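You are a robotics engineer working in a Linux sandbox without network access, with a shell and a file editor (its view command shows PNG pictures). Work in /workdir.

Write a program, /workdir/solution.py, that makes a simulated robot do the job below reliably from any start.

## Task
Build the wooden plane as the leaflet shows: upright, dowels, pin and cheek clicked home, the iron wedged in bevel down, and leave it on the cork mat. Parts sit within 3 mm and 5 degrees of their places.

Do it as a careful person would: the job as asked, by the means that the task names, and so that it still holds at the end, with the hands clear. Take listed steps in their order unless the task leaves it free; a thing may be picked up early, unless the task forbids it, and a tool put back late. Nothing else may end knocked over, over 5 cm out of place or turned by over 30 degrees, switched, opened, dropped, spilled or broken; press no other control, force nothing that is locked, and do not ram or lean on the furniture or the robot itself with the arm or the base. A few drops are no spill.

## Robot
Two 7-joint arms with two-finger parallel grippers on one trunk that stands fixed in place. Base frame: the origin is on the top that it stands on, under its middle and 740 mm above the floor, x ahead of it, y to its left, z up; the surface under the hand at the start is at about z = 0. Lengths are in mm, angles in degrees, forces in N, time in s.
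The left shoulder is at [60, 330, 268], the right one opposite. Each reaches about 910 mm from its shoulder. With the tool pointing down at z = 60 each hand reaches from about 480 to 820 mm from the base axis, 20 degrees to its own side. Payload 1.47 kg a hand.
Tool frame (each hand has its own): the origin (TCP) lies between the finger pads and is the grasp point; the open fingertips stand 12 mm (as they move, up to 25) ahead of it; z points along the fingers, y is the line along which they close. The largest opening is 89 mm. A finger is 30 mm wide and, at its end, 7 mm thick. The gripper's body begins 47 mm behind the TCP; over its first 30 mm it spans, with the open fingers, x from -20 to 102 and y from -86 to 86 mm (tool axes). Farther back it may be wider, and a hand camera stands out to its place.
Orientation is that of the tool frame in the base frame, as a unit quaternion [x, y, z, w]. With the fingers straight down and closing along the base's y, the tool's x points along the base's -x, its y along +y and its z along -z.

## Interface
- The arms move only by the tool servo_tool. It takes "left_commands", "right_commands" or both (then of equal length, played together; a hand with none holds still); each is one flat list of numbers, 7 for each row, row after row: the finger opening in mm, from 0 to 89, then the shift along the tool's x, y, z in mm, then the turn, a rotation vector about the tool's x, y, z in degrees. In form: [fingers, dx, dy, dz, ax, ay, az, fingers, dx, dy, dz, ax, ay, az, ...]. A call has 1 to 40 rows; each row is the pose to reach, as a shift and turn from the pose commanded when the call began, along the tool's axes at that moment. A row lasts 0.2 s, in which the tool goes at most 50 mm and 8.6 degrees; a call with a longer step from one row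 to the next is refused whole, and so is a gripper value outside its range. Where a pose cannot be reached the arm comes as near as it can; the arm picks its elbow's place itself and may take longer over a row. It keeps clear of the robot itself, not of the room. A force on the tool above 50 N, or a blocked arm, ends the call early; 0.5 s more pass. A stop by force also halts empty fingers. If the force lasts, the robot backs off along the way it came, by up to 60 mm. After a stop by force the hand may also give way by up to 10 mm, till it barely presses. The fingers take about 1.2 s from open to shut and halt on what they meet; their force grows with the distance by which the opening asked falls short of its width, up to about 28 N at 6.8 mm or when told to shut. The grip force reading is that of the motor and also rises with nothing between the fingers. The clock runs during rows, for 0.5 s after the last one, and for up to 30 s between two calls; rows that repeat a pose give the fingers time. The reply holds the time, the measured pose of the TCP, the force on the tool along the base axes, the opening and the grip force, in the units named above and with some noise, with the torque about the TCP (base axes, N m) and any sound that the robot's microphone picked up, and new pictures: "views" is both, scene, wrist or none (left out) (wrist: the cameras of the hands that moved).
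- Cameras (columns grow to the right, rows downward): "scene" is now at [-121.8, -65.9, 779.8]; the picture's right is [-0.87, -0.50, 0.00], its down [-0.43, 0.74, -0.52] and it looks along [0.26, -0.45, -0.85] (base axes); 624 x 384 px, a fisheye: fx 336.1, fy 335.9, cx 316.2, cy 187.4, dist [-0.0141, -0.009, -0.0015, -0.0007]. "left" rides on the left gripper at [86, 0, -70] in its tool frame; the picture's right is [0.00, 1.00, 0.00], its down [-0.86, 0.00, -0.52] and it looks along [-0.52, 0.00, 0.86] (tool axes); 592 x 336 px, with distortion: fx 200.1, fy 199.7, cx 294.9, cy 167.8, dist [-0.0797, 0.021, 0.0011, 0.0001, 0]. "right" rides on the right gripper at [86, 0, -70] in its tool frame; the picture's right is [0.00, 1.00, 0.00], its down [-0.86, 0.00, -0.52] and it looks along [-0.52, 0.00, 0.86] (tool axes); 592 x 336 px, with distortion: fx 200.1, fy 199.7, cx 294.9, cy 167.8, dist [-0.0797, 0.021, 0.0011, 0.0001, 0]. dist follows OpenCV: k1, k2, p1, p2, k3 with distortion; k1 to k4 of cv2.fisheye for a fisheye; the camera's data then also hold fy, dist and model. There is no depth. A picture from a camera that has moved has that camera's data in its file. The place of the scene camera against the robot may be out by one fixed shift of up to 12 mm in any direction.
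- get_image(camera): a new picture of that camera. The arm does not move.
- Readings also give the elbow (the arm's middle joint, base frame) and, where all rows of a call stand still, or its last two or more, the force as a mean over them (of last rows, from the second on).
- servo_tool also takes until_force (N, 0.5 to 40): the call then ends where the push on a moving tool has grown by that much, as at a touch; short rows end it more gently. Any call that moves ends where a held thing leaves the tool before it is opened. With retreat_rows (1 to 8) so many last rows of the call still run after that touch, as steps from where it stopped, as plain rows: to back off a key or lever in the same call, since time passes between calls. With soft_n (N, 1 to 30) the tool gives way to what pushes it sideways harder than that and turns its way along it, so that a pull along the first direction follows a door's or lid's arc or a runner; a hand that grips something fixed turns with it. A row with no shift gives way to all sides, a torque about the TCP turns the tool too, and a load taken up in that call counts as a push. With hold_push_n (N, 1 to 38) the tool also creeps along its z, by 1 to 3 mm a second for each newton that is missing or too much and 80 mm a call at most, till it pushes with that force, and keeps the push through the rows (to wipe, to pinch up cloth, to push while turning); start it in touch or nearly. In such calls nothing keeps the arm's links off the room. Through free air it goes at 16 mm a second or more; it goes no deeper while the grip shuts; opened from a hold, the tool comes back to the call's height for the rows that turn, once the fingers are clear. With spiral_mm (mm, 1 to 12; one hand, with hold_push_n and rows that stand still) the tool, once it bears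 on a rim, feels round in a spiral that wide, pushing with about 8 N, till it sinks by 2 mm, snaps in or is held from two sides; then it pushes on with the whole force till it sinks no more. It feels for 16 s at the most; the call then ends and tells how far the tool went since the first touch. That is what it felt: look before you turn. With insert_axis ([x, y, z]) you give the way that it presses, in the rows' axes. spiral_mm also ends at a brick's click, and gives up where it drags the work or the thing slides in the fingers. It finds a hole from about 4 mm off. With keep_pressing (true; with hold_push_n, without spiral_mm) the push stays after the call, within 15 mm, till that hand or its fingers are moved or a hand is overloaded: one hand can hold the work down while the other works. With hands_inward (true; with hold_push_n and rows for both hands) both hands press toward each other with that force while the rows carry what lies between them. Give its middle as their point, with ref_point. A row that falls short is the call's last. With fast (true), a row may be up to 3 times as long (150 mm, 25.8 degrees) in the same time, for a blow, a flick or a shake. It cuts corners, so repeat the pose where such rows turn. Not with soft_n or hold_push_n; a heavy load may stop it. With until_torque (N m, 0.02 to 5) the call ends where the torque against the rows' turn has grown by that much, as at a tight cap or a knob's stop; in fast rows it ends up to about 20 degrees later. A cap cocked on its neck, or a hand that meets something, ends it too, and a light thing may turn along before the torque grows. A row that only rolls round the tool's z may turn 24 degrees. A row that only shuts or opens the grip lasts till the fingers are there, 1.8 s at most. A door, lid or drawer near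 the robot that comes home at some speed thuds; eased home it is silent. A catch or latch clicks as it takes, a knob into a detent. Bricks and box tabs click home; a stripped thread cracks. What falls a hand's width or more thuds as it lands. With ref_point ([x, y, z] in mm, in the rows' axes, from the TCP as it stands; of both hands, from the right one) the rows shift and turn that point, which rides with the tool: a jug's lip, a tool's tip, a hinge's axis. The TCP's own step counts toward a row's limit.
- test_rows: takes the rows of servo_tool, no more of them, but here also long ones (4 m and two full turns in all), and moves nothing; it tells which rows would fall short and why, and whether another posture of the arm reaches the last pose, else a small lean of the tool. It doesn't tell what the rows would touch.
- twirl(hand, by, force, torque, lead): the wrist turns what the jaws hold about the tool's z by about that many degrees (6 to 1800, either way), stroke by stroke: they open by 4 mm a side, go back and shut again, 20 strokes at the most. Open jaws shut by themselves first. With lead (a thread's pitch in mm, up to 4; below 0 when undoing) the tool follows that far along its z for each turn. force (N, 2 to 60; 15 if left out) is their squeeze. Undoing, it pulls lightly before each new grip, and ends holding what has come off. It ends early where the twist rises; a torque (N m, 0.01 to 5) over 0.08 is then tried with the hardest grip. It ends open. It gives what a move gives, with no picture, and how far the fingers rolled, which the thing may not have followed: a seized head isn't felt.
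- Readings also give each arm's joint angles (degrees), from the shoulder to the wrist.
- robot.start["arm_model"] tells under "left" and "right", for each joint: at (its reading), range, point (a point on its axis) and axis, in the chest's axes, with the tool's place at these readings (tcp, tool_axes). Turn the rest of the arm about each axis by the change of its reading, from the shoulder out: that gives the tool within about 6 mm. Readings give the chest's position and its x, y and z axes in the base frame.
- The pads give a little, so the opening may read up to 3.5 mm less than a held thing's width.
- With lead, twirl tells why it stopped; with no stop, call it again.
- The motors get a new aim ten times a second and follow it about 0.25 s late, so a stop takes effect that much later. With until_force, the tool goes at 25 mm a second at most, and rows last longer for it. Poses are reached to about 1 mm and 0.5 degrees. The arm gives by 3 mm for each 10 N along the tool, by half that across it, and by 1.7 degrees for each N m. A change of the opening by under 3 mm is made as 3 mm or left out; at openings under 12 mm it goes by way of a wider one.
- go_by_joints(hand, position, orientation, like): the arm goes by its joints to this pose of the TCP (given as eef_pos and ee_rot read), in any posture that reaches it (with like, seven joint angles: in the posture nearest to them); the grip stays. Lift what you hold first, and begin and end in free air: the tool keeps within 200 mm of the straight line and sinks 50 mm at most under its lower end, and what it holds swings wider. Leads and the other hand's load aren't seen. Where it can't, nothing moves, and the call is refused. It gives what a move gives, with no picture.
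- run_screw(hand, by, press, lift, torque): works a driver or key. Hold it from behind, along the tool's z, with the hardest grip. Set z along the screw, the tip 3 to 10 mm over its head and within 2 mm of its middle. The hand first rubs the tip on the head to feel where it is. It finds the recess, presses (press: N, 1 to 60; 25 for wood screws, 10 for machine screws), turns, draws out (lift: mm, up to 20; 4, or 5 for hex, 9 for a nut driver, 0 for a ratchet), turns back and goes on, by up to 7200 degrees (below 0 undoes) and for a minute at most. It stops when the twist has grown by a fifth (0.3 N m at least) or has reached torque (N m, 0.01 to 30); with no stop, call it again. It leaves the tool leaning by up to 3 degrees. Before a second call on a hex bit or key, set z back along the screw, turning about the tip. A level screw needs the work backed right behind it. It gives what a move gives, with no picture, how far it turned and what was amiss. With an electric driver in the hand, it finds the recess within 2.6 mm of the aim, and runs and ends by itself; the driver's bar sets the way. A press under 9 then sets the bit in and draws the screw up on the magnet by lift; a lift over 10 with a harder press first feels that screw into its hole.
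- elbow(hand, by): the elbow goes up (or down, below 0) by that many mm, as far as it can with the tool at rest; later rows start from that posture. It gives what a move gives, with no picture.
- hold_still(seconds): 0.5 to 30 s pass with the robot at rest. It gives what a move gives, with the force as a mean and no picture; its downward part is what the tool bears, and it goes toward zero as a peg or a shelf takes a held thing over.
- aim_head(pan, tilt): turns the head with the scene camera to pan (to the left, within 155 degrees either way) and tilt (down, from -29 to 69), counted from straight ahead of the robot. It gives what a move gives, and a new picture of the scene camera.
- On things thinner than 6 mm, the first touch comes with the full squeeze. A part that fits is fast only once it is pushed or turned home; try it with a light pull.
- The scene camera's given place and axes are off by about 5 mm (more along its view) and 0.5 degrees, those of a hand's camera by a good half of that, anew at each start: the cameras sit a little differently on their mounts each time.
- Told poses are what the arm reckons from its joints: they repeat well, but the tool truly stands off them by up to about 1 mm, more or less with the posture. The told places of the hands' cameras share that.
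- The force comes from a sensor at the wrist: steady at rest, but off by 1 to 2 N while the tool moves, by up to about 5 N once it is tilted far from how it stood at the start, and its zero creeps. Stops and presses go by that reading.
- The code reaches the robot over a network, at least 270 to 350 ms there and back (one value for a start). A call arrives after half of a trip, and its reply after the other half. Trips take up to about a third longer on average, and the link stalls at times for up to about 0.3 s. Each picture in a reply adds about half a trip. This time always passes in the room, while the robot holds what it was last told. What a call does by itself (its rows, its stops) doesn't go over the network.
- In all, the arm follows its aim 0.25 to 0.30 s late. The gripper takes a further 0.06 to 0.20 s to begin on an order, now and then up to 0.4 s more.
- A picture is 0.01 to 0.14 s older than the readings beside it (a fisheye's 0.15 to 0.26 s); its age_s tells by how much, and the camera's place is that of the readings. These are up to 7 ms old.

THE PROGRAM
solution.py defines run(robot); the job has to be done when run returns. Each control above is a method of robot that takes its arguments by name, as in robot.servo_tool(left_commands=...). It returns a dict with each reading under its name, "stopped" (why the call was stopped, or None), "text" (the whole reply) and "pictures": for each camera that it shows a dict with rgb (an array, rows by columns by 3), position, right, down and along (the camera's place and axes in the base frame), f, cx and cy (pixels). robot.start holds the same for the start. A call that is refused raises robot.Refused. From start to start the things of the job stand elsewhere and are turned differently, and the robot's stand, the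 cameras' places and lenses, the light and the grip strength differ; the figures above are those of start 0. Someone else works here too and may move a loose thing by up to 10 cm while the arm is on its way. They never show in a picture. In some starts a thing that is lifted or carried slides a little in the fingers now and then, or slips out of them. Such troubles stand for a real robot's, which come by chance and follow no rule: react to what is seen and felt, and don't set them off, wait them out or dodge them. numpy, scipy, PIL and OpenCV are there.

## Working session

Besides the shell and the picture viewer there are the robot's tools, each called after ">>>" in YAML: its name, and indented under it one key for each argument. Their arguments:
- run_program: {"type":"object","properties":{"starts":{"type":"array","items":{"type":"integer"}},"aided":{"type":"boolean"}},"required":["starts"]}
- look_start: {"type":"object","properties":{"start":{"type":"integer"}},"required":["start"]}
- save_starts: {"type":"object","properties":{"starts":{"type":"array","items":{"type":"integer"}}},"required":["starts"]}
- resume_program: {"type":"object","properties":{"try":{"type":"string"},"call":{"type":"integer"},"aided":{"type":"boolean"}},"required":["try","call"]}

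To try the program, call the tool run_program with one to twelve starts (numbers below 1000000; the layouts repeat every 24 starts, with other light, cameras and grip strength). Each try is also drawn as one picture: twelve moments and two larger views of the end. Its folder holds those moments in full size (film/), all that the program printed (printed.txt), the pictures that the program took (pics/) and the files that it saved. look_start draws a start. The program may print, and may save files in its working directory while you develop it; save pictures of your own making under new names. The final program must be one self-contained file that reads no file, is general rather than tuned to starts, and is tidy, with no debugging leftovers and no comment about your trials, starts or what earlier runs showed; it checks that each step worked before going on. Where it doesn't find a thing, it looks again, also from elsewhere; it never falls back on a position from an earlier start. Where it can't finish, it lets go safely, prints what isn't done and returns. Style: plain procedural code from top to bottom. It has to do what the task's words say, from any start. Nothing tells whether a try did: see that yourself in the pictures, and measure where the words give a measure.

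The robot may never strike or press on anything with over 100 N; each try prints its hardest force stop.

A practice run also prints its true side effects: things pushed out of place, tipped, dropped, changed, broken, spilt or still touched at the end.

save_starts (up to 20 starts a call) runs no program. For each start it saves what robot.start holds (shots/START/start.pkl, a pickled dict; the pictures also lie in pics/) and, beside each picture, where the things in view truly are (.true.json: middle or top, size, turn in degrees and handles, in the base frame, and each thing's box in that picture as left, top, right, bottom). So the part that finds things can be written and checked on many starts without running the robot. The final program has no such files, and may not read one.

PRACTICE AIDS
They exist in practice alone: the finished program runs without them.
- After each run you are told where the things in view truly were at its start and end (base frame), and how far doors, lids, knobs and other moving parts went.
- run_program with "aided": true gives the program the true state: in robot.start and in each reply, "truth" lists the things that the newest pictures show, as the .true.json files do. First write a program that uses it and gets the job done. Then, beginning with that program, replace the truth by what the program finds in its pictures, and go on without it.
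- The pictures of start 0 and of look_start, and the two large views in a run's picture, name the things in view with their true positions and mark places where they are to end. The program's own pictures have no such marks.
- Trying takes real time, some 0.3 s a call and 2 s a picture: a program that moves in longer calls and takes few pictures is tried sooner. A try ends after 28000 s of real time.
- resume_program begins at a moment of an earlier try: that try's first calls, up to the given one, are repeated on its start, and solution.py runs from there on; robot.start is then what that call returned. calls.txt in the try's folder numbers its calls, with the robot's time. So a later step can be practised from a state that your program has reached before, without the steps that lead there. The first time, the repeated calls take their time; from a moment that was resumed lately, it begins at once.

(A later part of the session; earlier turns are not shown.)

```bash
cd /workdir && ls && sed -n 1,400p src/60_steps* | head -700
```

```text
dev
lay.py
pics
runs
shots
solution.py
src
src_old
src_v2
src_v3
src_v4_pre
src_v5
src_v6
src_v7
src_v8
start0


# ---------------------------------------------------------------- handling parts

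UP = np.array([0.0, 0.0, 1.0])
PECKS = [(x, y, 0.0) for x, y in [(0, 0), *ring(1.4, 6), *ring(2.7, 12)]]


def pinch(x, y, height, yaw, lean, width):
    """The grip whose fingertips stand at x, y of a part's frame, with their lower corners at height."""
    tips = shift(x, y, height + 15 * abs(np.sin(np.radians(lean))))
    return tips @ down(yaw, lean) @ shift(0, 0, -tip_ahead(width))


def edge_grips(places, height):
    """Grips across a wooden part's sole and top, each given as (x, yaw, lean)."""
    return [pinch(x, 26, height, yaw, lean, 52) for x, yaw, lean in places]


def grasp(pose, grip, width, corners, play=16):
    """Comes down on a part and shuts the fingers on it; gives the grip as it came out."""
    state["opening"], across = width + play, (pose @ grip)[:3, 1]
    move(shift(*55 * unit(UP - across * across[2])) @ pose @ grip)
    if feel(pose @ grip, 8) and state["tool"][2, 3] > (pose @ grip)[2, 3] + 3:
        raise Setback("the fingers met something on their way down")
    set_fingers(max(width - 12, 0))
    if abs(state["width"] - width) > 2.5:
        raise Setback("the fingers did not close on the part")
    x, _, z = (inverse(pose @ grip) @ state["tool"])[:3, 3]
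    grip = grip @ shift(x, 0, z)
    state["held"] = {"grip": grip, "width": width, "corners": apply(inverse(grip), corners), "source": state["aim"]}
    return grip


def release(hover):
    """Takes the push off the tool, opens the fingers and draws back to a hover."""
    if state["width"] > state["opening"] + 3:
        state["let go"] = state["tool"]
    state["held"] = None
    follow([state["tool"]], rest=2)
    set_fingers(min(state["width"] + 16, 89))
    clear = shift(*(hover[:3, 3] - state["aim"][:3, 3]) * 0.4) @ state["aim"]
    glide(between(state["aim"], clear, 8) + between(clear, hover))


def feed(seat, back, mouth, offsets, early=2.5):
    """Feeds the held part toward its seat, from back, till it is past the mouth; gives the seat that took it.

    A touch that comes sooner than early before the mouth means that the part has slid.
    """
    if feel(shift(*back * (mouth + 5)) @ seat, 5):
        raise Setback("the part has slid in the fingers")
    for offset in offsets:
        place = shift(*offset) @ seat
        move(shift(*back * (mouth + 5)) @ place, 4)
        for force, least in ((5, 0.9), (10, 2.5)):
            touched = feel(shift(*back * (mouth - 4.5)) @ place, force, 1)
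            depth = mouth - (state["tool"][:3, 3] - place[:3, 3]) @ back
            log("   feed", np.array(offset), "depth %.1f" % depth)
            if not touched or depth > 2.5:
                return place
            if depth < -early:
                raise Setback("the part has slid in the fingers")
            if depth < least:
                break
    move(shift(*back * (mouth + 5)) @ seat, 4)
    raise Setback("the part did not find its way in")


def clear_hand():
    """Lays a held part down where it was taken, and raises the open hand."""
    if state["held"]:
        source, lowest = state["held"]["source"], apply(state["aim"], state["held"]["corners"])[:, 2].min()
        glide(between(state["aim"], raised(state["aim"], max(state["clear height"] - lowest, 5)), 10))
        travel(raised(source, 85))
        move(raised(source, 30))
        feel(raised(source, -4), 5)
    release(raised(state["tool"], np.clip(150 - state["tool"][2, 3], 10, 100)))


def prod(point, direction, tool, force, depth):
    """Pushes with the shut fingertips on a point, along a direction; tool gives their orientation."""
    def at(ahead):
        return shift(*(point + direction * ahead - tool[:3, 3])) @ tool @ shift(0, 0, -tip_ahead(0))

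    state["opening"] = 0
    travel(raised(at(-25), 30), at(0))
    move(at(-12), 10)
    feel(at(depth), force, 1)
    move(at(-25), 10)
    move(raised(at(-25), 50))


# ---------------------------------------------------------------- picking up what has fallen

# The middle of a part's grips, other places for them along its x, and the fingertips' heights over that middle.
HOLDS = {
    "heel": ((-50, 26, 20), (0, -10), (3, 10)),
    "toe": ((62, 26, 20), (0,), (3, 10)),
    "walnut": ((0, 26, 4.5), (0, 25, -25, 50, -50), (-7, -3.5)),
    "iron": ((0, 0, 2), (0, -25, 25, -45), (-5, -1.5)),
    "wedge": ((-15, 0, 7), (0, -15), (-6, -2)),
}


def untried(tools):
    return [tool for tool in tools if all(max(apart(tool, other)) > 10 for other in state["tried"])]


def pick_up(pose, choices, corners, targets=(None,)):
    """Lifts a loose part by the first of the choices, as (width, tool poses), that the arm reaches; gives the grip."""
    height = state["clear height"] + 13
    for target, (width, tools) in itertools.product(targets, choices):
        state["opening"] = width + 14
        grip = hover_over(pose, [inverse(pose) @ tool for tool in untried(tools)], target, height)
        if grip is not None:
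            state["tried"].append(pose @ grip)
            grip = grasp(pose, grip, width, corners, 14)
            move(raised(pose @ grip, height), 10)
            return grip
    return None


def set_down(choices, back, up):
    """Sets the held part down with the first of the choices of tool poses that the arm reaches, and draws back."""
    for tools in choices:
        tool = hover_over(np.eye(4), tools, None, state["clear height"] + 5)
        if tool is not None:
            move(raised(tool, 20), 10)
            feel(raised(tool, -6), 3, 2)
            release(raised(state["tool"] @ shift(0, 0, -back), up))
            move(raised(state["aim"], 66 - up))
            return
    raise Setback("there is no room to set the fallen part down")


def rod_grips(rod, radius, tops):
    """Choices of free tool poses on a fallen rod; the first ones let it be stood up at once."""
    def grips(alongs, yaws, leans, width):
        tools = [flat(*apply(rod, [0, 0, ROD / 2 + along]), yaw_of(rod @ turn(y=-90)) + yaw)
                 @ pinch(ahead, 0, -radius - 1, 0, lean, width)
                 for (lean, ahead), along, yaw in itertools.product(leans, alongs, yaws)]
        return free_of(tops, tools, width + 14)

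    lies, standing = rod[2, 2] < 0.2, [(20, 0), (13, 0)]
    tools = grips((16, 9), [180], standing, 2 * radius) + (grips((-16, -9), [0], standing, 2 * radius) if lies else [])
    others = [(0, 0), (0, 10), (0, -10), (20, 11), (-20, -11), (35, 11), (-35, -11)]
    return [(2 * radius, [tool for tool in tools if awkwardness(tool, 24) < 25]),
            (2 * radius, grips((0, 15, -15), (0, 180), others, 2 * radius)),
            (ROD, grips([0], (90, -90), others, ROD) if lies else [])]


def stand_rod(number):
    """Finds a rod that has left the fingers, stands it on the cherry cheek if it has fallen, and gives its place."""
    corners = rod_solid(number)[1]
    radius, body, tops = corners[:, 0].max(), state["at"]["body"], tops_of_things()
    stands = [body @ flat(x, 38, 9, yaw) for x in (-48, 34) for yaw in range(0, 360, 20)]
    lying = shift(-ROD / 2, 0, radius) @ turn(y=90)
    beds = [body @ flat(14, y, 9, yaw) @ lying for y in (34, 42) for yaw in (0, 180)]
    beds += [state["at"]["mat"] @ flat(30, y, MAT_TOP, yaw) @ lying for y in (-85, 85) for yaw in range(0, 360, 45)]
    sockets = [body @ shift(*HOLES[number], 0), state["at"]["block"] @ shift(SLOTS[number], 0, 0)]
    for _ in range(4):
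        rod = seek(rod_in, number, [0, 0, ROD / 2], [state["let go"], *sockets], 110)
        if rod is None:
            raise Setback("the rod that left the fingers was not found")
        if rod[2, 2] > 0.95:
            place = apply(rod, [0, 0, ROD / 2])[:2]
            return shift(*place, tops[np.linalg.norm(tops[:, :2] - place, axis=1) < 2.5, 2].max(initial=11) - 5)
        grip = pick_up(rod, rod_grips(rod, radius, tops), corners)
        if grip is None:
            raise Setback("there is no room for the fingers at the fallen rod")
        if rod[2, 2] < 0.2 and grip[2, 0] < 0:
            grip = turn(x=180) @ shift(0, 0, -ROD) @ grip
        choices = [[place @ grip for place in places] for places in (stands, beds)]
        set_down((free_of(tops, tools, state["width"] + 16) for tools in choices), 30, 65)
    raise Setback("the fallen rod does not stay on its end")


def frame_across(point, across):
    """The frame at a point whose y is this direction, with its z as near to up as that allows."""
    frame, up = shift(*point), unit(UP - across * across[2])
    frame[:3, :3] = np.array([np.cross(across, up), across, up]).T
    return frame


def part_grips(name, pose, tops):
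    """Choices of free tool poses across a fallen part's y or z, whichever lies more level first."""
    (x, y, z), alongs, heights = HOLDS[name]
    corners, choices = shape_of(name)[0][0][1], []
    for axis in sorted((1, 2), key=lambda axis: abs(pose[2, axis]) - 0.1 * axis):
        width, tools = 15 if (name, axis) == ("wedge", 2) else np.ptp(corners[:, axis]), []
        leans = (0, -18, 18, -35, 35, -50, 50) if abs(pose[2, axis]) < 0.75 else ()
        for lean, along, yaw in itertools.product(leans, alongs, (0, 180)):
            frame = frame_across(apply(pose, [x + along, y, z]), pose[:3, axis])
            deepest_first = [frame @ pinch(0, 0, height, yaw, lean, width) for height in heights]
            tools += free_of(tops, deepest_first, width + 14, 15)[:1]
        choices.append((width, tools))
    return choices


def landings(name, part, grip, tops):
    """Free tool poses that set a held part down, turned as given, on the table to the left of the mat."""
    part = shift(*-apply(part, HOLDS[name][0])) @ part
    height = -apply(part, shape_of(name)[0][0][1])[:, 2].min()
    spots = np.vstack([polar(62, 240, 0)[:2, 3] + ring(radius, count) for radius, count in ((0, 1), (40, 6))])
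    tools = [flat(*spot, height, yaw) @ part @ grip for spot in spots for yaw in range(0, 360, 30)]
    return free_of(tops, [tool for tool in tools if room_at(apply(tool, [WRIST]))[0] > 100], state["width"] + 16, 5)


def lies_at_site(name, grips):
    """Whether a part is seen where it was first taken, either way round."""
    site, state["opening"] = state["sites"][name], 89
    pose = None if hover_over(site, grips, None, 100) is None else spot(look(), name, site)
    return pose is not None and any(max(apart(pose @ turn(z=yaw), site)) < 8 for yaw in (0, 180))


def retrieve(name, seat, grips, width):
    """Lays a part that has left the fingers face up and clear; gives the grips that suit it, none if it is seated."""
    site, middle, tops = state["sites"][name], shift(*HOLDS[name][0]), tops_of_things(name)
    for _ in range(5):
        if lies_at_site(name, grips):
            return grips
        pose = seek(tumbled_pose, name, middle[:3, 3], [state["let go"], site @ middle, seat @ middle], 190)
        if pose is None:
            return grips
        if all(np.less(apart(pose @ middle, seat @ middle), (6, 8))):
            return []
        level = pose[2, 2] > 0.999 and abs(laid(name, pose)[2, 3] - pose[2, 3]) < 5
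        if level:
            pose = state["at"][name] = laid(name, pose)
            if max(apart(pose @ middle, site @ middle)) < 15:
                return grips
            easy = [grip for grip in grips
                    if free_of(tops, [pose @ grip], width + 16) and awkwardness(pose @ grip, 68) < 40]
            if easy and (name in WOOD or pose[2, 3] > REST_TOP - 1):
                return easy
        homes = [site] if name not in ("heel", "toe") and pose[2, 2] > 0.7 else []
        grip = pick_up(pose, part_grips(name, pose, tops), shape_of(name)[0][0][1], homes + [None])
        if grip is None and level:
            return grips
        if grip is None:
            raise Setback("there is no room for the fingers at the fallen part")
        axis = 1 if abs(grip[1, 1]) > 0.7 else 2
        face_up = [[home @ grip for home in homes], landings(name, np.eye(4), grip, tops)]
        if axis == 1 and any(face_up):
            set_down(face_up, 0, 65)
        else:
            tipped = turn(x=56) @ inverse(frame_across(pose[:3, 3], pose[:3, axis])) @ pose
            set_down([landings(name, tipped, grip, tops)], 55, 0)
    raise Setback("the fallen part does not come to lie face up")


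# ---------------------------------------------------------------- the leaflet's steps

def bring(name, grips, width, target, corners):
    """Carries a thing low over the mat to the target, where the arm can work on it."""
    for _ in range(4):
        pose, grip = locate(name, grips, target, 70 if name == "upright" else 100)
        distance, angle = apart(pose, target)
        if distance < 5 and angle < 3:
            return
        grip = grasp(pose, grip, width, corners)
        move(raised(pose @ grip, 8), 4)
        move(raised(target @ grip, 6), 10)
        feel(raised(target @ grip, -3), 5, 1)
        release(raised(target @ grip, 80))
        state["at"][name] = target
    raise Setback("it does not stay where it is set down")


def lay_body(name="body", slack=20):
    """Lays the cherry cheek, with all that is on it, where the arm can work on all of it."""
    site = state["at"]["mat"] @ flat(68, 0, MAT_TOP, -90)
    distance, angle = apart(state["at"][name], site)
    if name == "cherry" or distance > slack or angle > 10:
        places = [(side * x, yaw + side * skew, lean) for x, skew in ((50, 0), (60, 0), (60, 12))
                  for lean in (-15, -25, -35, -45) for side, yaw in ((1, 0), (-1, 180))]
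        bring(name, edge_grips(places, 1.5), 52, site, wood_solid("cherry")[1])
    state["at"]["body"] = state["at"][name]


def end_miss(picture, end):
    """How far the held rod's chamfered end is seen off this point along the fingers' width, as a level shift."""
    toward, misses = unit((picture["told"][:3, 3] - end) * [1, 1, 0]), np.arange(-11, 14, 0.2)
    tints = sample(picture["tint"], project(picture, end + (2.7 + misses[:, None]) * toward))
    rod, beyond = np.median(tints[:20], 0), np.median(tints[-20:], 0)
    miss = misses[np.cumsum((tints - (rod + beyond) / 2) @ (rod - beyond)).argmax()]
    return toward * miss * (np.linalg.norm(rod - beyond) > 0.15)


def reach_rod(number, hold):
    """Hovers over a rod that stands in its slot, or that has been stood up after a fall; gives the tool pose on it."""
    radius = rod_solid(number)[1][:, 0].max()
    if state["tries"] == 0 or state["tries"] % 2:
        block, grip = locate("block", [flat(SLOTS[number], 0, 8, yaw) @ hold for yaw in (0, 180)], height=75)
        if state["tries"] == 0 or hole_centre(look(), block @ shift(SLOTS[number], 0, 24), radius + 0.5) is None:
            return block @ grip
    locate("body", [shift(*HOLES[number], 3) @ hold], height=75)
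    place = stand_rod(number)
    tools = [place @ turn(z=yaw) @ hold for yaw in range(0, 360, 30)]
    tool = hover_over(np.eye(4), untried(free_of(tops_of_things(), tools, 2 * radius + 16)), None, 75)
    if tool is None:
        raise Setback("the rod stands out of the hand's reach")
    state["tried"].append(tool)
    return tool


def fit_rod(number):
    """Takes a dowel or the pin from its slot in the block and clicks it into its hole in the cherry cheek."""
    lay_body()
    state["in block"].discard(number)
    name, corners = rod_solid(number)
    in_cheek, hold = shift(*HOLES[number], 3), shift(0, 0, ROD) @ down(0, -15 if number < 2 else 15)
    tool = reach_rod(number, hold)
    grip = grasp(tool @ inverse(hold), hold, np.ptp(corners[:, 0]), corners)
    move(raised(tool, 78), 10)
    body, _ = locate("body", [in_cheek @ grip], height=75)
    beside = body @ shift(0, 10, 6) @ in_cheek @ grip
    move(raised(beside, 16), 15)
    if not feel(raised(beside, -14), 3, 2):
        raise Setback("the rod's end did not meet the cheek")
    log("   probe %.1f" % (state["tool"][2, 3] - beside[2, 3]))
    length = state["tool"][2, 3] - beside[2, 3]
    move(raised(state["aim"], 5), 5)
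    miss = end_miss(look(), raised(state["tool"] @ inverse(grip), -length)[:3, 3])
    log("   end miss", miss); watch()
    seat = shift(*(length * UP - miss)) @ body @ in_cheek @ grip
    move(raised(seat, 11), 5)
    state["heard"] = ""
    seat = feed(seat, UP, 6, PECKS)
    for force in (24, 32):
        if "snap" not in state["heard"]:
            feel(raised(seat, -force * 0.42), force - max(state["force"][2], 0), 1)
    if "snap" not in state["heard"]:
        raise Setback("no click was heard")
    state["built"].append((name, apply(in_cheek, corners)))
    release(raised(seat, 75))


def lower_wood(name, grips):
    """Slides a block or the walnut cheek down over the rods; the cheek is pressed till it clicks."""
    lay_body()
    part = WOOD[name]
    mouth = 58 - part["seat"]
    _, grip = locate(name, grips, raised(state["at"]["body"], part["seat"]))
    body, _ = locate("body", [raised(grip, part["seat"])])
    source, grip = locate(name, grips, raised(body, part["seat"]))
    grip = grasp(source, grip, 52, wood_solid(name)[1])
    state["sites"].setdefault(name, source)
    state["survey"] = [masked(picture, apply(source, wood_solid(name)[1])) for picture in state["survey"]]
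    move(raised(source @ grip, 80), 15)
    seat = raised(body, part["seat"]) @ grip
    if not travel(raised(seat, mouth + 18), seat):
        raise Setback("the arm did not get over the body")
    look(); watch()
    state["heard"] = ""
    seat = feed(seat, UP, mouth, PECKS)
    held, state["held"] = state["held"], None
    if name == "walnut":
        feel(raised(seat, -14), 30, 1)
    else:
        feel(raised(seat, -4), 8)
    log("   seat %.1f" % (state["tool"][2, 3] - seat[2, 3]))
    if "snap" not in state["heard"] and state["tool"][2, 3] - seat[2, 3] > mouth - 3 and state["width"] > 48:
        state["held"] = held
        raise Setback("it did not come down on its seat")
    release(raised(seat, 100))
    _, alike = share(look(), name, apply(body, inner_points(part["outline"], part["seat"] + part["thick"])))
    log("   CHECK", name, "%.2f" % alike); watch()
    if alike < 0.5 and "snap" not in state["heard"]:
        raise Setback("it is not seen on the body")


def fit_wood(name, places):
    """Puts a block or the walnut cheek on the body, unless it has slipped onto its seat."""
    grips = edge_grips(places, 1.5 if name == "walnut" else 20)
    if name in state["sites"]:
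        grips = retrieve(name, raised(state["at"]["body"], WOOD[name]["seat"]), grips, 52)
    if grips:
        lower_wood(name, grips)
    state["built"].append(wood_solid(name, WOOD[name]["seat"]))


def press_walnut():
    """Presses on the walnut cheek if it has not clicked yet."""
    for x in (0, -45, 55):
        if "snap" not in state["heard"]:
            body = state["at"]["body"]
            prod(apply(body, [x, 22, 58]), -UP, body @ down(180, 0), 35, 16)
    if "snap" not in state["heard"]:
        raise Setback("no click was heard")


def roll_over():
    """Rolls the body over the edge of its sole with the shut fingertips, which stroke up its top as they push."""
    def pushing(angle, gap):
        _, y, z = apply(turn(x=angle), [0, 52, 49])
        return pinch(3, y + gap, z - 8, 180, -25, 0)

    locate("body", [pushing(0, -26)], height=85)
```

View /tmp/m.png

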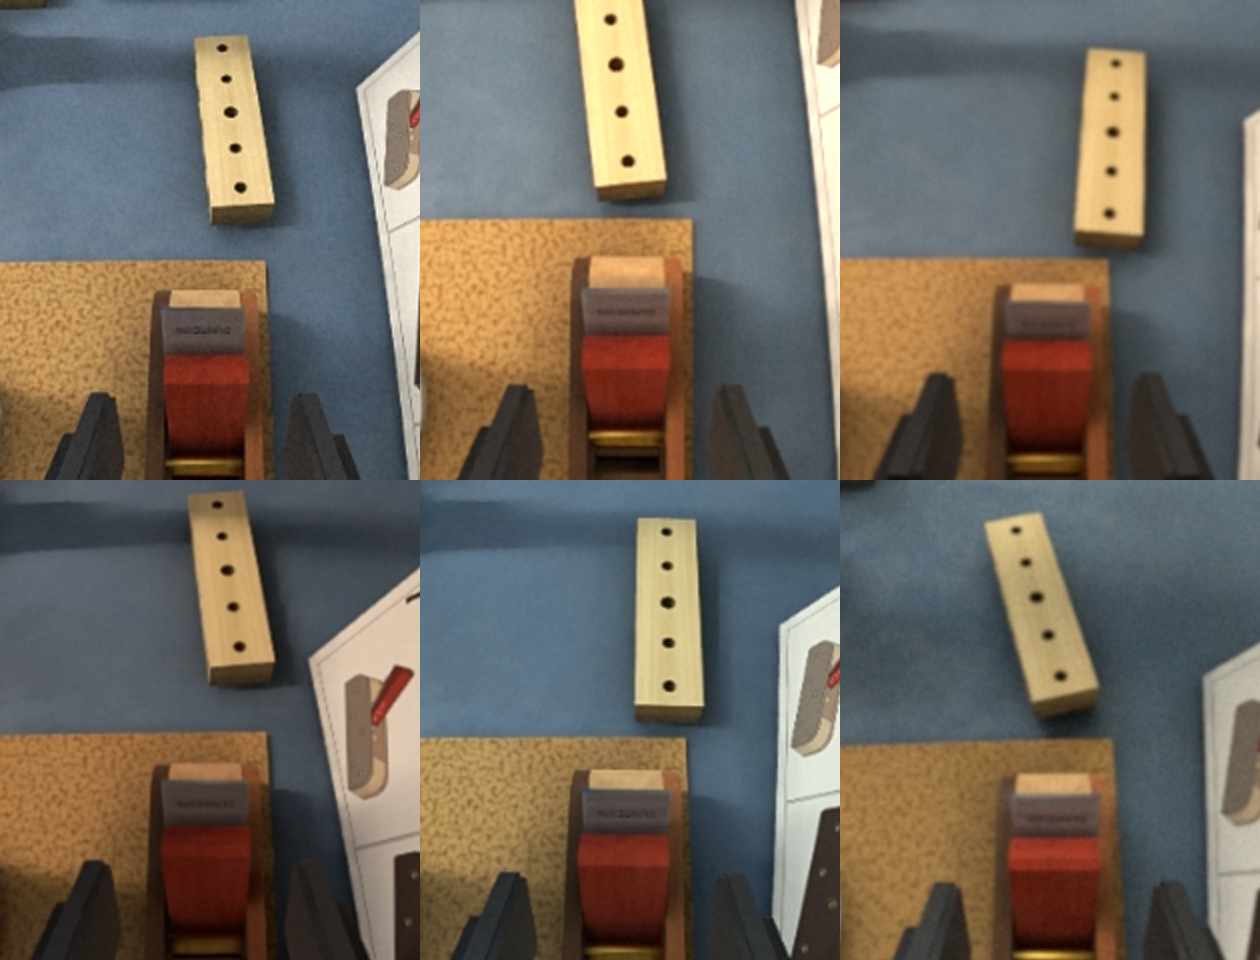

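```bash
cd /workdir && sed -n 400,700p src/60_steps*; cat src/90_run*; cat dev/pinv.py; cat dev/wedges.py
```

```text
    locate("body", [pushing(0, -26)], height=85)
    lay_body(slack=12)
    body, _ = locate("body", [pushing(0, -26)], height=85)
    set_fingers(0)
    move(raised(body @ pushing(0, 18), 35))
    if feel(body @ pushing(0, 18), 6):
        raise Setback("the fingers met something on their way down")
    stroke = [body @ pushing(angle, np.interp(angle, (0, 30), (16, 8))) for angle in np.linspace(0, 55, 19)]
    follow(stroke, until_force=10)
    move(raised(state["aim"], 60))
    set_fingers(89)
    upright = spot(look(), "upright", body @ shift(0, -33, 0))
    if upright is None:
        raise Setback("the body did not roll onto its sole")
    state["at"]["upright"] = upright


def set_upright():
    grips = [shift(x, 0, 42) @ down(180, -35) for x in (-20, -35, -50, -65)]
    bring("upright", grips, 58, state["at"]["mat"] @ flat(86, 0, MAT_TOP, -90), prism(rectangle(95, 29), 0, 52))


def drive_home(name, bed, grip):
    """Pushes the held iron down to the mat, or the held wedge in till it is tight; past its place, more gently."""
    if name == "iron":
        feel(bed @ shift(0, 0, -0.5) @ grip, 5, 1)
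        return
    for depth in np.arange((inverse(bed) @ state["aim"] @ inverse(grip))[0, 3] + 1.25, 16, 1.25):
        follow([bed @ shift(depth, 0, -0.2 - 0.2 * depth) @ grip])
        sunk = (bed @ grip)[2, 3] - state["tool"][2, 3]
        log("   drive %.1f sunk %.1f F %.1f" % (depth, sunk, np.linalg.norm(state["force"])))
        if np.linalg.norm(state["force"]) > (26 if sunk < 1.5 else 10):
            return


def on_bed(name, bed):
    """The pose of a blade whose thick end is seen on the bed, or None."""
    picture, (thick_end, thin_end) = look(), (BLADES[name][side * BLADES[name][:, 0] > 0] for side in (-1, 1))
    butt = [(name, np.vstack([thick_end, 0.65 * thick_end + 0.35 * thin_end]))]
    seen, fitting = best_fit(fit_outline([picture], butt, bed @ shift(x, 0, 0)) for x in (0, -10, -20, -30))
    log("   CHECK", name, (inverse(bed) @ seen)[:3, 3], "%.2f" % fitting); watch()
    return seen if fitting > 0.5 and abs((inverse(bed) @ seen)[1, 3]) < 5 and apart(bed, seen)[1] < 8 else None


def feed_blade(name, grips, bed):
    """Takes a blade from its rest and feeds it down the bed into the throat; gives the bed as felt, and the grip."""
    mouth, near = (71.5, -18) if name == "iron" else (56.3, -4)
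    source, grip = locate(name, grips, bed, 80)
    if name == "iron" and source[2, 3] < REST_TOP - 1:
        grip = raised(grip, 4)
    grip = grasp(source, grip, 38, BLADES[name])
    state["sites"].setdefault(name, source)
    move(raised(source @ grip, 10), 4)
    move(raised(source @ grip, 105), 15)
    back, across = -bed[:3, 0], bed[:3, 1]
    seat = bed @ shift(0, 0, 1.8) @ grip
    if not travel(raised(shift(*back * (mouth + 8)) @ seat, 45), seat):
        raise Setback("the arm did not get over the body")
    move(shift(*back * (mouth + 8)) @ seat, 10)
    look(); watch()
    place = feed(seat, back, mouth - 3, [across * 1.2 * side for side in (0, 1, -1, 2, -2, 3, -3)], early=4.5)
    bed = shift(*(place[:3, 3] - seat[:3, 3])) @ bed
    state["held"], state["clear height"] = None, 102.0
    feel(bed @ shift(near, 0, 1.2) @ grip, 8, 2)
    return bed, grip


def fit_blade(name):
    """Slides the iron down the bed to the sole, or drives the wedge in between the iron and the pin."""
    if name == "iron":
        in_body = BED @ shift(-58, 0, 0)
        grips = [pinch(-45, 0, -3.5, 180, -15, 38), pinch(-53, 0, -3, 0, 0, 38), pinch(-53, 0, -5, 0, -15, 38)]
    else:
        in_body = BED @ shift(-55.7, 0, 4)
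        grips = [pinch(-30, 0, 1, yaw, lean, 38) for yaw, lean in ((180, -15), (0, 0), (0, -15), (0, 10))]
    bed, seen = locate("upright", [shift(-20, 0, 42) @ down(180, -35)], height=90)[0] @ in_body, None
    if name in state["sites"]:
        grip = hover_over(bed, grips, None, 80)
        if grip is None:
            raise Setback("the arm did not get over the body")
        seen = on_bed(name, bed)
        if seen is None:
            grips = retrieve(name, bed, grips, 38)
            seen = None if grips else bed
    for _ in range(3):
        if seen is None:
            bed, grip = feed_blade(name, grips, bed)
        else:
            grip = grasp(seen, grip, 38, BLADES[name])
            state["held"], state["clear height"] = None, 102.0
        drive_home(name, bed, grip)
        release(raised(state["tool"] @ shift(0, 0, -30), 40))
        seen = on_bed(name, bed)
        if seen is None:
            raise Setback("it is not seen in the body")
        if (inverse(bed) @ seen)[0, 3] > -4:
            state["built"].append((name, apply(inverse(STAND) @ in_body, BLADES[name])))
            return
    raise Setback("it does not go home")


def raise_hands():
    """Brings both hands up and clear of the leaflet, and the left one out of the way."""
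    over = shift(state["left"][0, 3] - 40, state["left"][1, 3], 380) @ down()
    poses = between(state["left"], over, 40) + between(over, shift(330, 220, 420) @ down(), 40)
    if take_in(state["robot"].servo_tool(left_commands=rows_for(poses, state["left"], 89.0)))["stopped"]:
        raise Setback("the left hand was stopped")
    x, y, z = state["tool"][:3, 3]
    move(shift(min(x, 370), y, max(z, 360 if x > 300 else 300)) @ down())


def look_around():
    find_surroundings()
    calibrate()
    find_surroundings()
    survey((80, 45, -45, -85))


STEPS = [
    ("raise the hands", raise_hands),
    ("look around", look_around),
    ("lay out the cherry cheek", lay_body, "cherry"),
    ("click in the first dowel", fit_rod, 0),
    ("click in the second dowel", fit_rod, 1),
    ("click in the third dowel", fit_rod, 2),
    ("click in the fourth dowel", fit_rod, 3),
    ("click in the pin", fit_rod, 4),
    ("fit the heel block", fit_wood, "heel", [(-50, yaw, lean) for yaw in (0, 180) for lean in (10, -10, 25, -25)]),
    ("fit the toe block", fit_wood, "toe", [(62, yaw, lean) for yaw in (0, 180) for lean in (10, -10, 25, -25)]),
    ("put on the walnut cheek", fit_wood, "walnut",
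     [(-10, 180, -15), (-30, 180, -15), (-30, 180, -5), (0, 180, 0), (15, 180, 15), (30, 180, 10), (10, 180, 25)]),
    ("click the walnut cheek home", press_walnut),
    ("roll the body upright", roll_over),
    ("set the body square on the mat", set_upright),
    ("put in the iron", fit_blade, "iron"),
    ("drive in the wedge", fit_blade, "wedge"),
]


def carry_out(title, action, *arguments):
    """Tries a step till it has worked, and tells whether it has."""
    state["tried"] = []
    for state["tries"] in range(8):
        try:
            if state["tries"]:
                clear_hand()
            action(*arguments)
            return True
        except (Setback, ValueError, state["robot"].Refused) as trouble:
            print(f"Could not {title}: {trouble}.")
    return False


def withdraw():
    """Lays down what is still held and takes the hand away from the work."""
    clear_hand()
    set_fingers(89)
    travel(polar(0, 210, 220, 0, -10))


def note_start(robot):
    state.clear()
    state.update({"robot": robot, "model": robot.start["arm_model"]["right"], "opening": 89.0, "heard": "",
                  "chest": np.array(robot.start["chest position"], float), "mount": np.zeros(6), "at": {},
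                  "sites": {}, "held": None, "clear height": 72.0, "in block": set(range(5)),
                  "built": [wood_solid("cherry")]})
    state["let go"] = measured(take_in(robot.start))


def run(robot):
    note_start(robot)
    left_to_do = list(STEPS)
    while left_to_do and carry_out(*left_to_do[0]):
        left_to_do.pop(0)
    carry_out("take the hand away", withdraw)
    print("Not done: " + "; ".join(step[0] for step in left_to_do) + "." if left_to_do else "The plane is built.")
exec(open('/workdir/dev/off.py').read())
import re
def last_on_bed(d):
    t=open(d+'/log.txt').read()
    if 'STEP 14' not in t or 'DONE' not in t: return None
    return int(re.findall(r'look (\d+) on_bed',t)[-1])
if __name__=='__main__':
    ims=[]
    for d in ['runs/065_start229','runs/065_start234','runs/065_start227','runs/065_start232','runs/064_start216','runs/064_start222']:
        p=loadp(d,last_on_bed(d)); im=bgr(p,1.3,2); ims.append(im[:480,380:800])
    tile(ims,3)
import glob,re,sys,numpy as np,pickle
rows=[]
for f in sum((sorted(glob.glob('runs/%s_*/log.txt'%p)) for p in sys.argv[1:]),[]):
    t=open(f).read()
    if 'STEP 14' not in t or 'DONE' not in t: continue
    t=t.split('STEP 14')[1]
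    D=[tuple(map(float,m)) for m in re.findall(r'drive (\S+) sunk (\S+) F (\S+)',t)]
    c=re.findall(r'CHECK wedge \[\s*(\S+)',t)
    p=pickle.load(open(sorted(glob.glob(f[:-8]+'/p[0-9]*.pkl'))[-1],'rb'))
    T={x['name']:x for x in p['truth'] or [] if 'centre' in x}
    if 'plane wedge' not in T: continue
    b=(np.array(T['cherry plane cheek']['centre'])+T['walnut plane cheek']['centre'])/2
    w=np.array(T['plane wedge']['centre'])-b; i=np.array(T['thick plane iron']['centre'])-b
    rows.append((D[-1][2],'%s along %.1f  w %s i %s check %s  '%(f.split('/')[1][-12:],-((w[1]-12.85)+(w[2]+30-49.9))/2**.5,w[1:],i[1:],c[-1]) +' '.join('%.1f:%d'%d[1:] for d in D[-7:])))
for r in sorted(rows): print(r[1])
```

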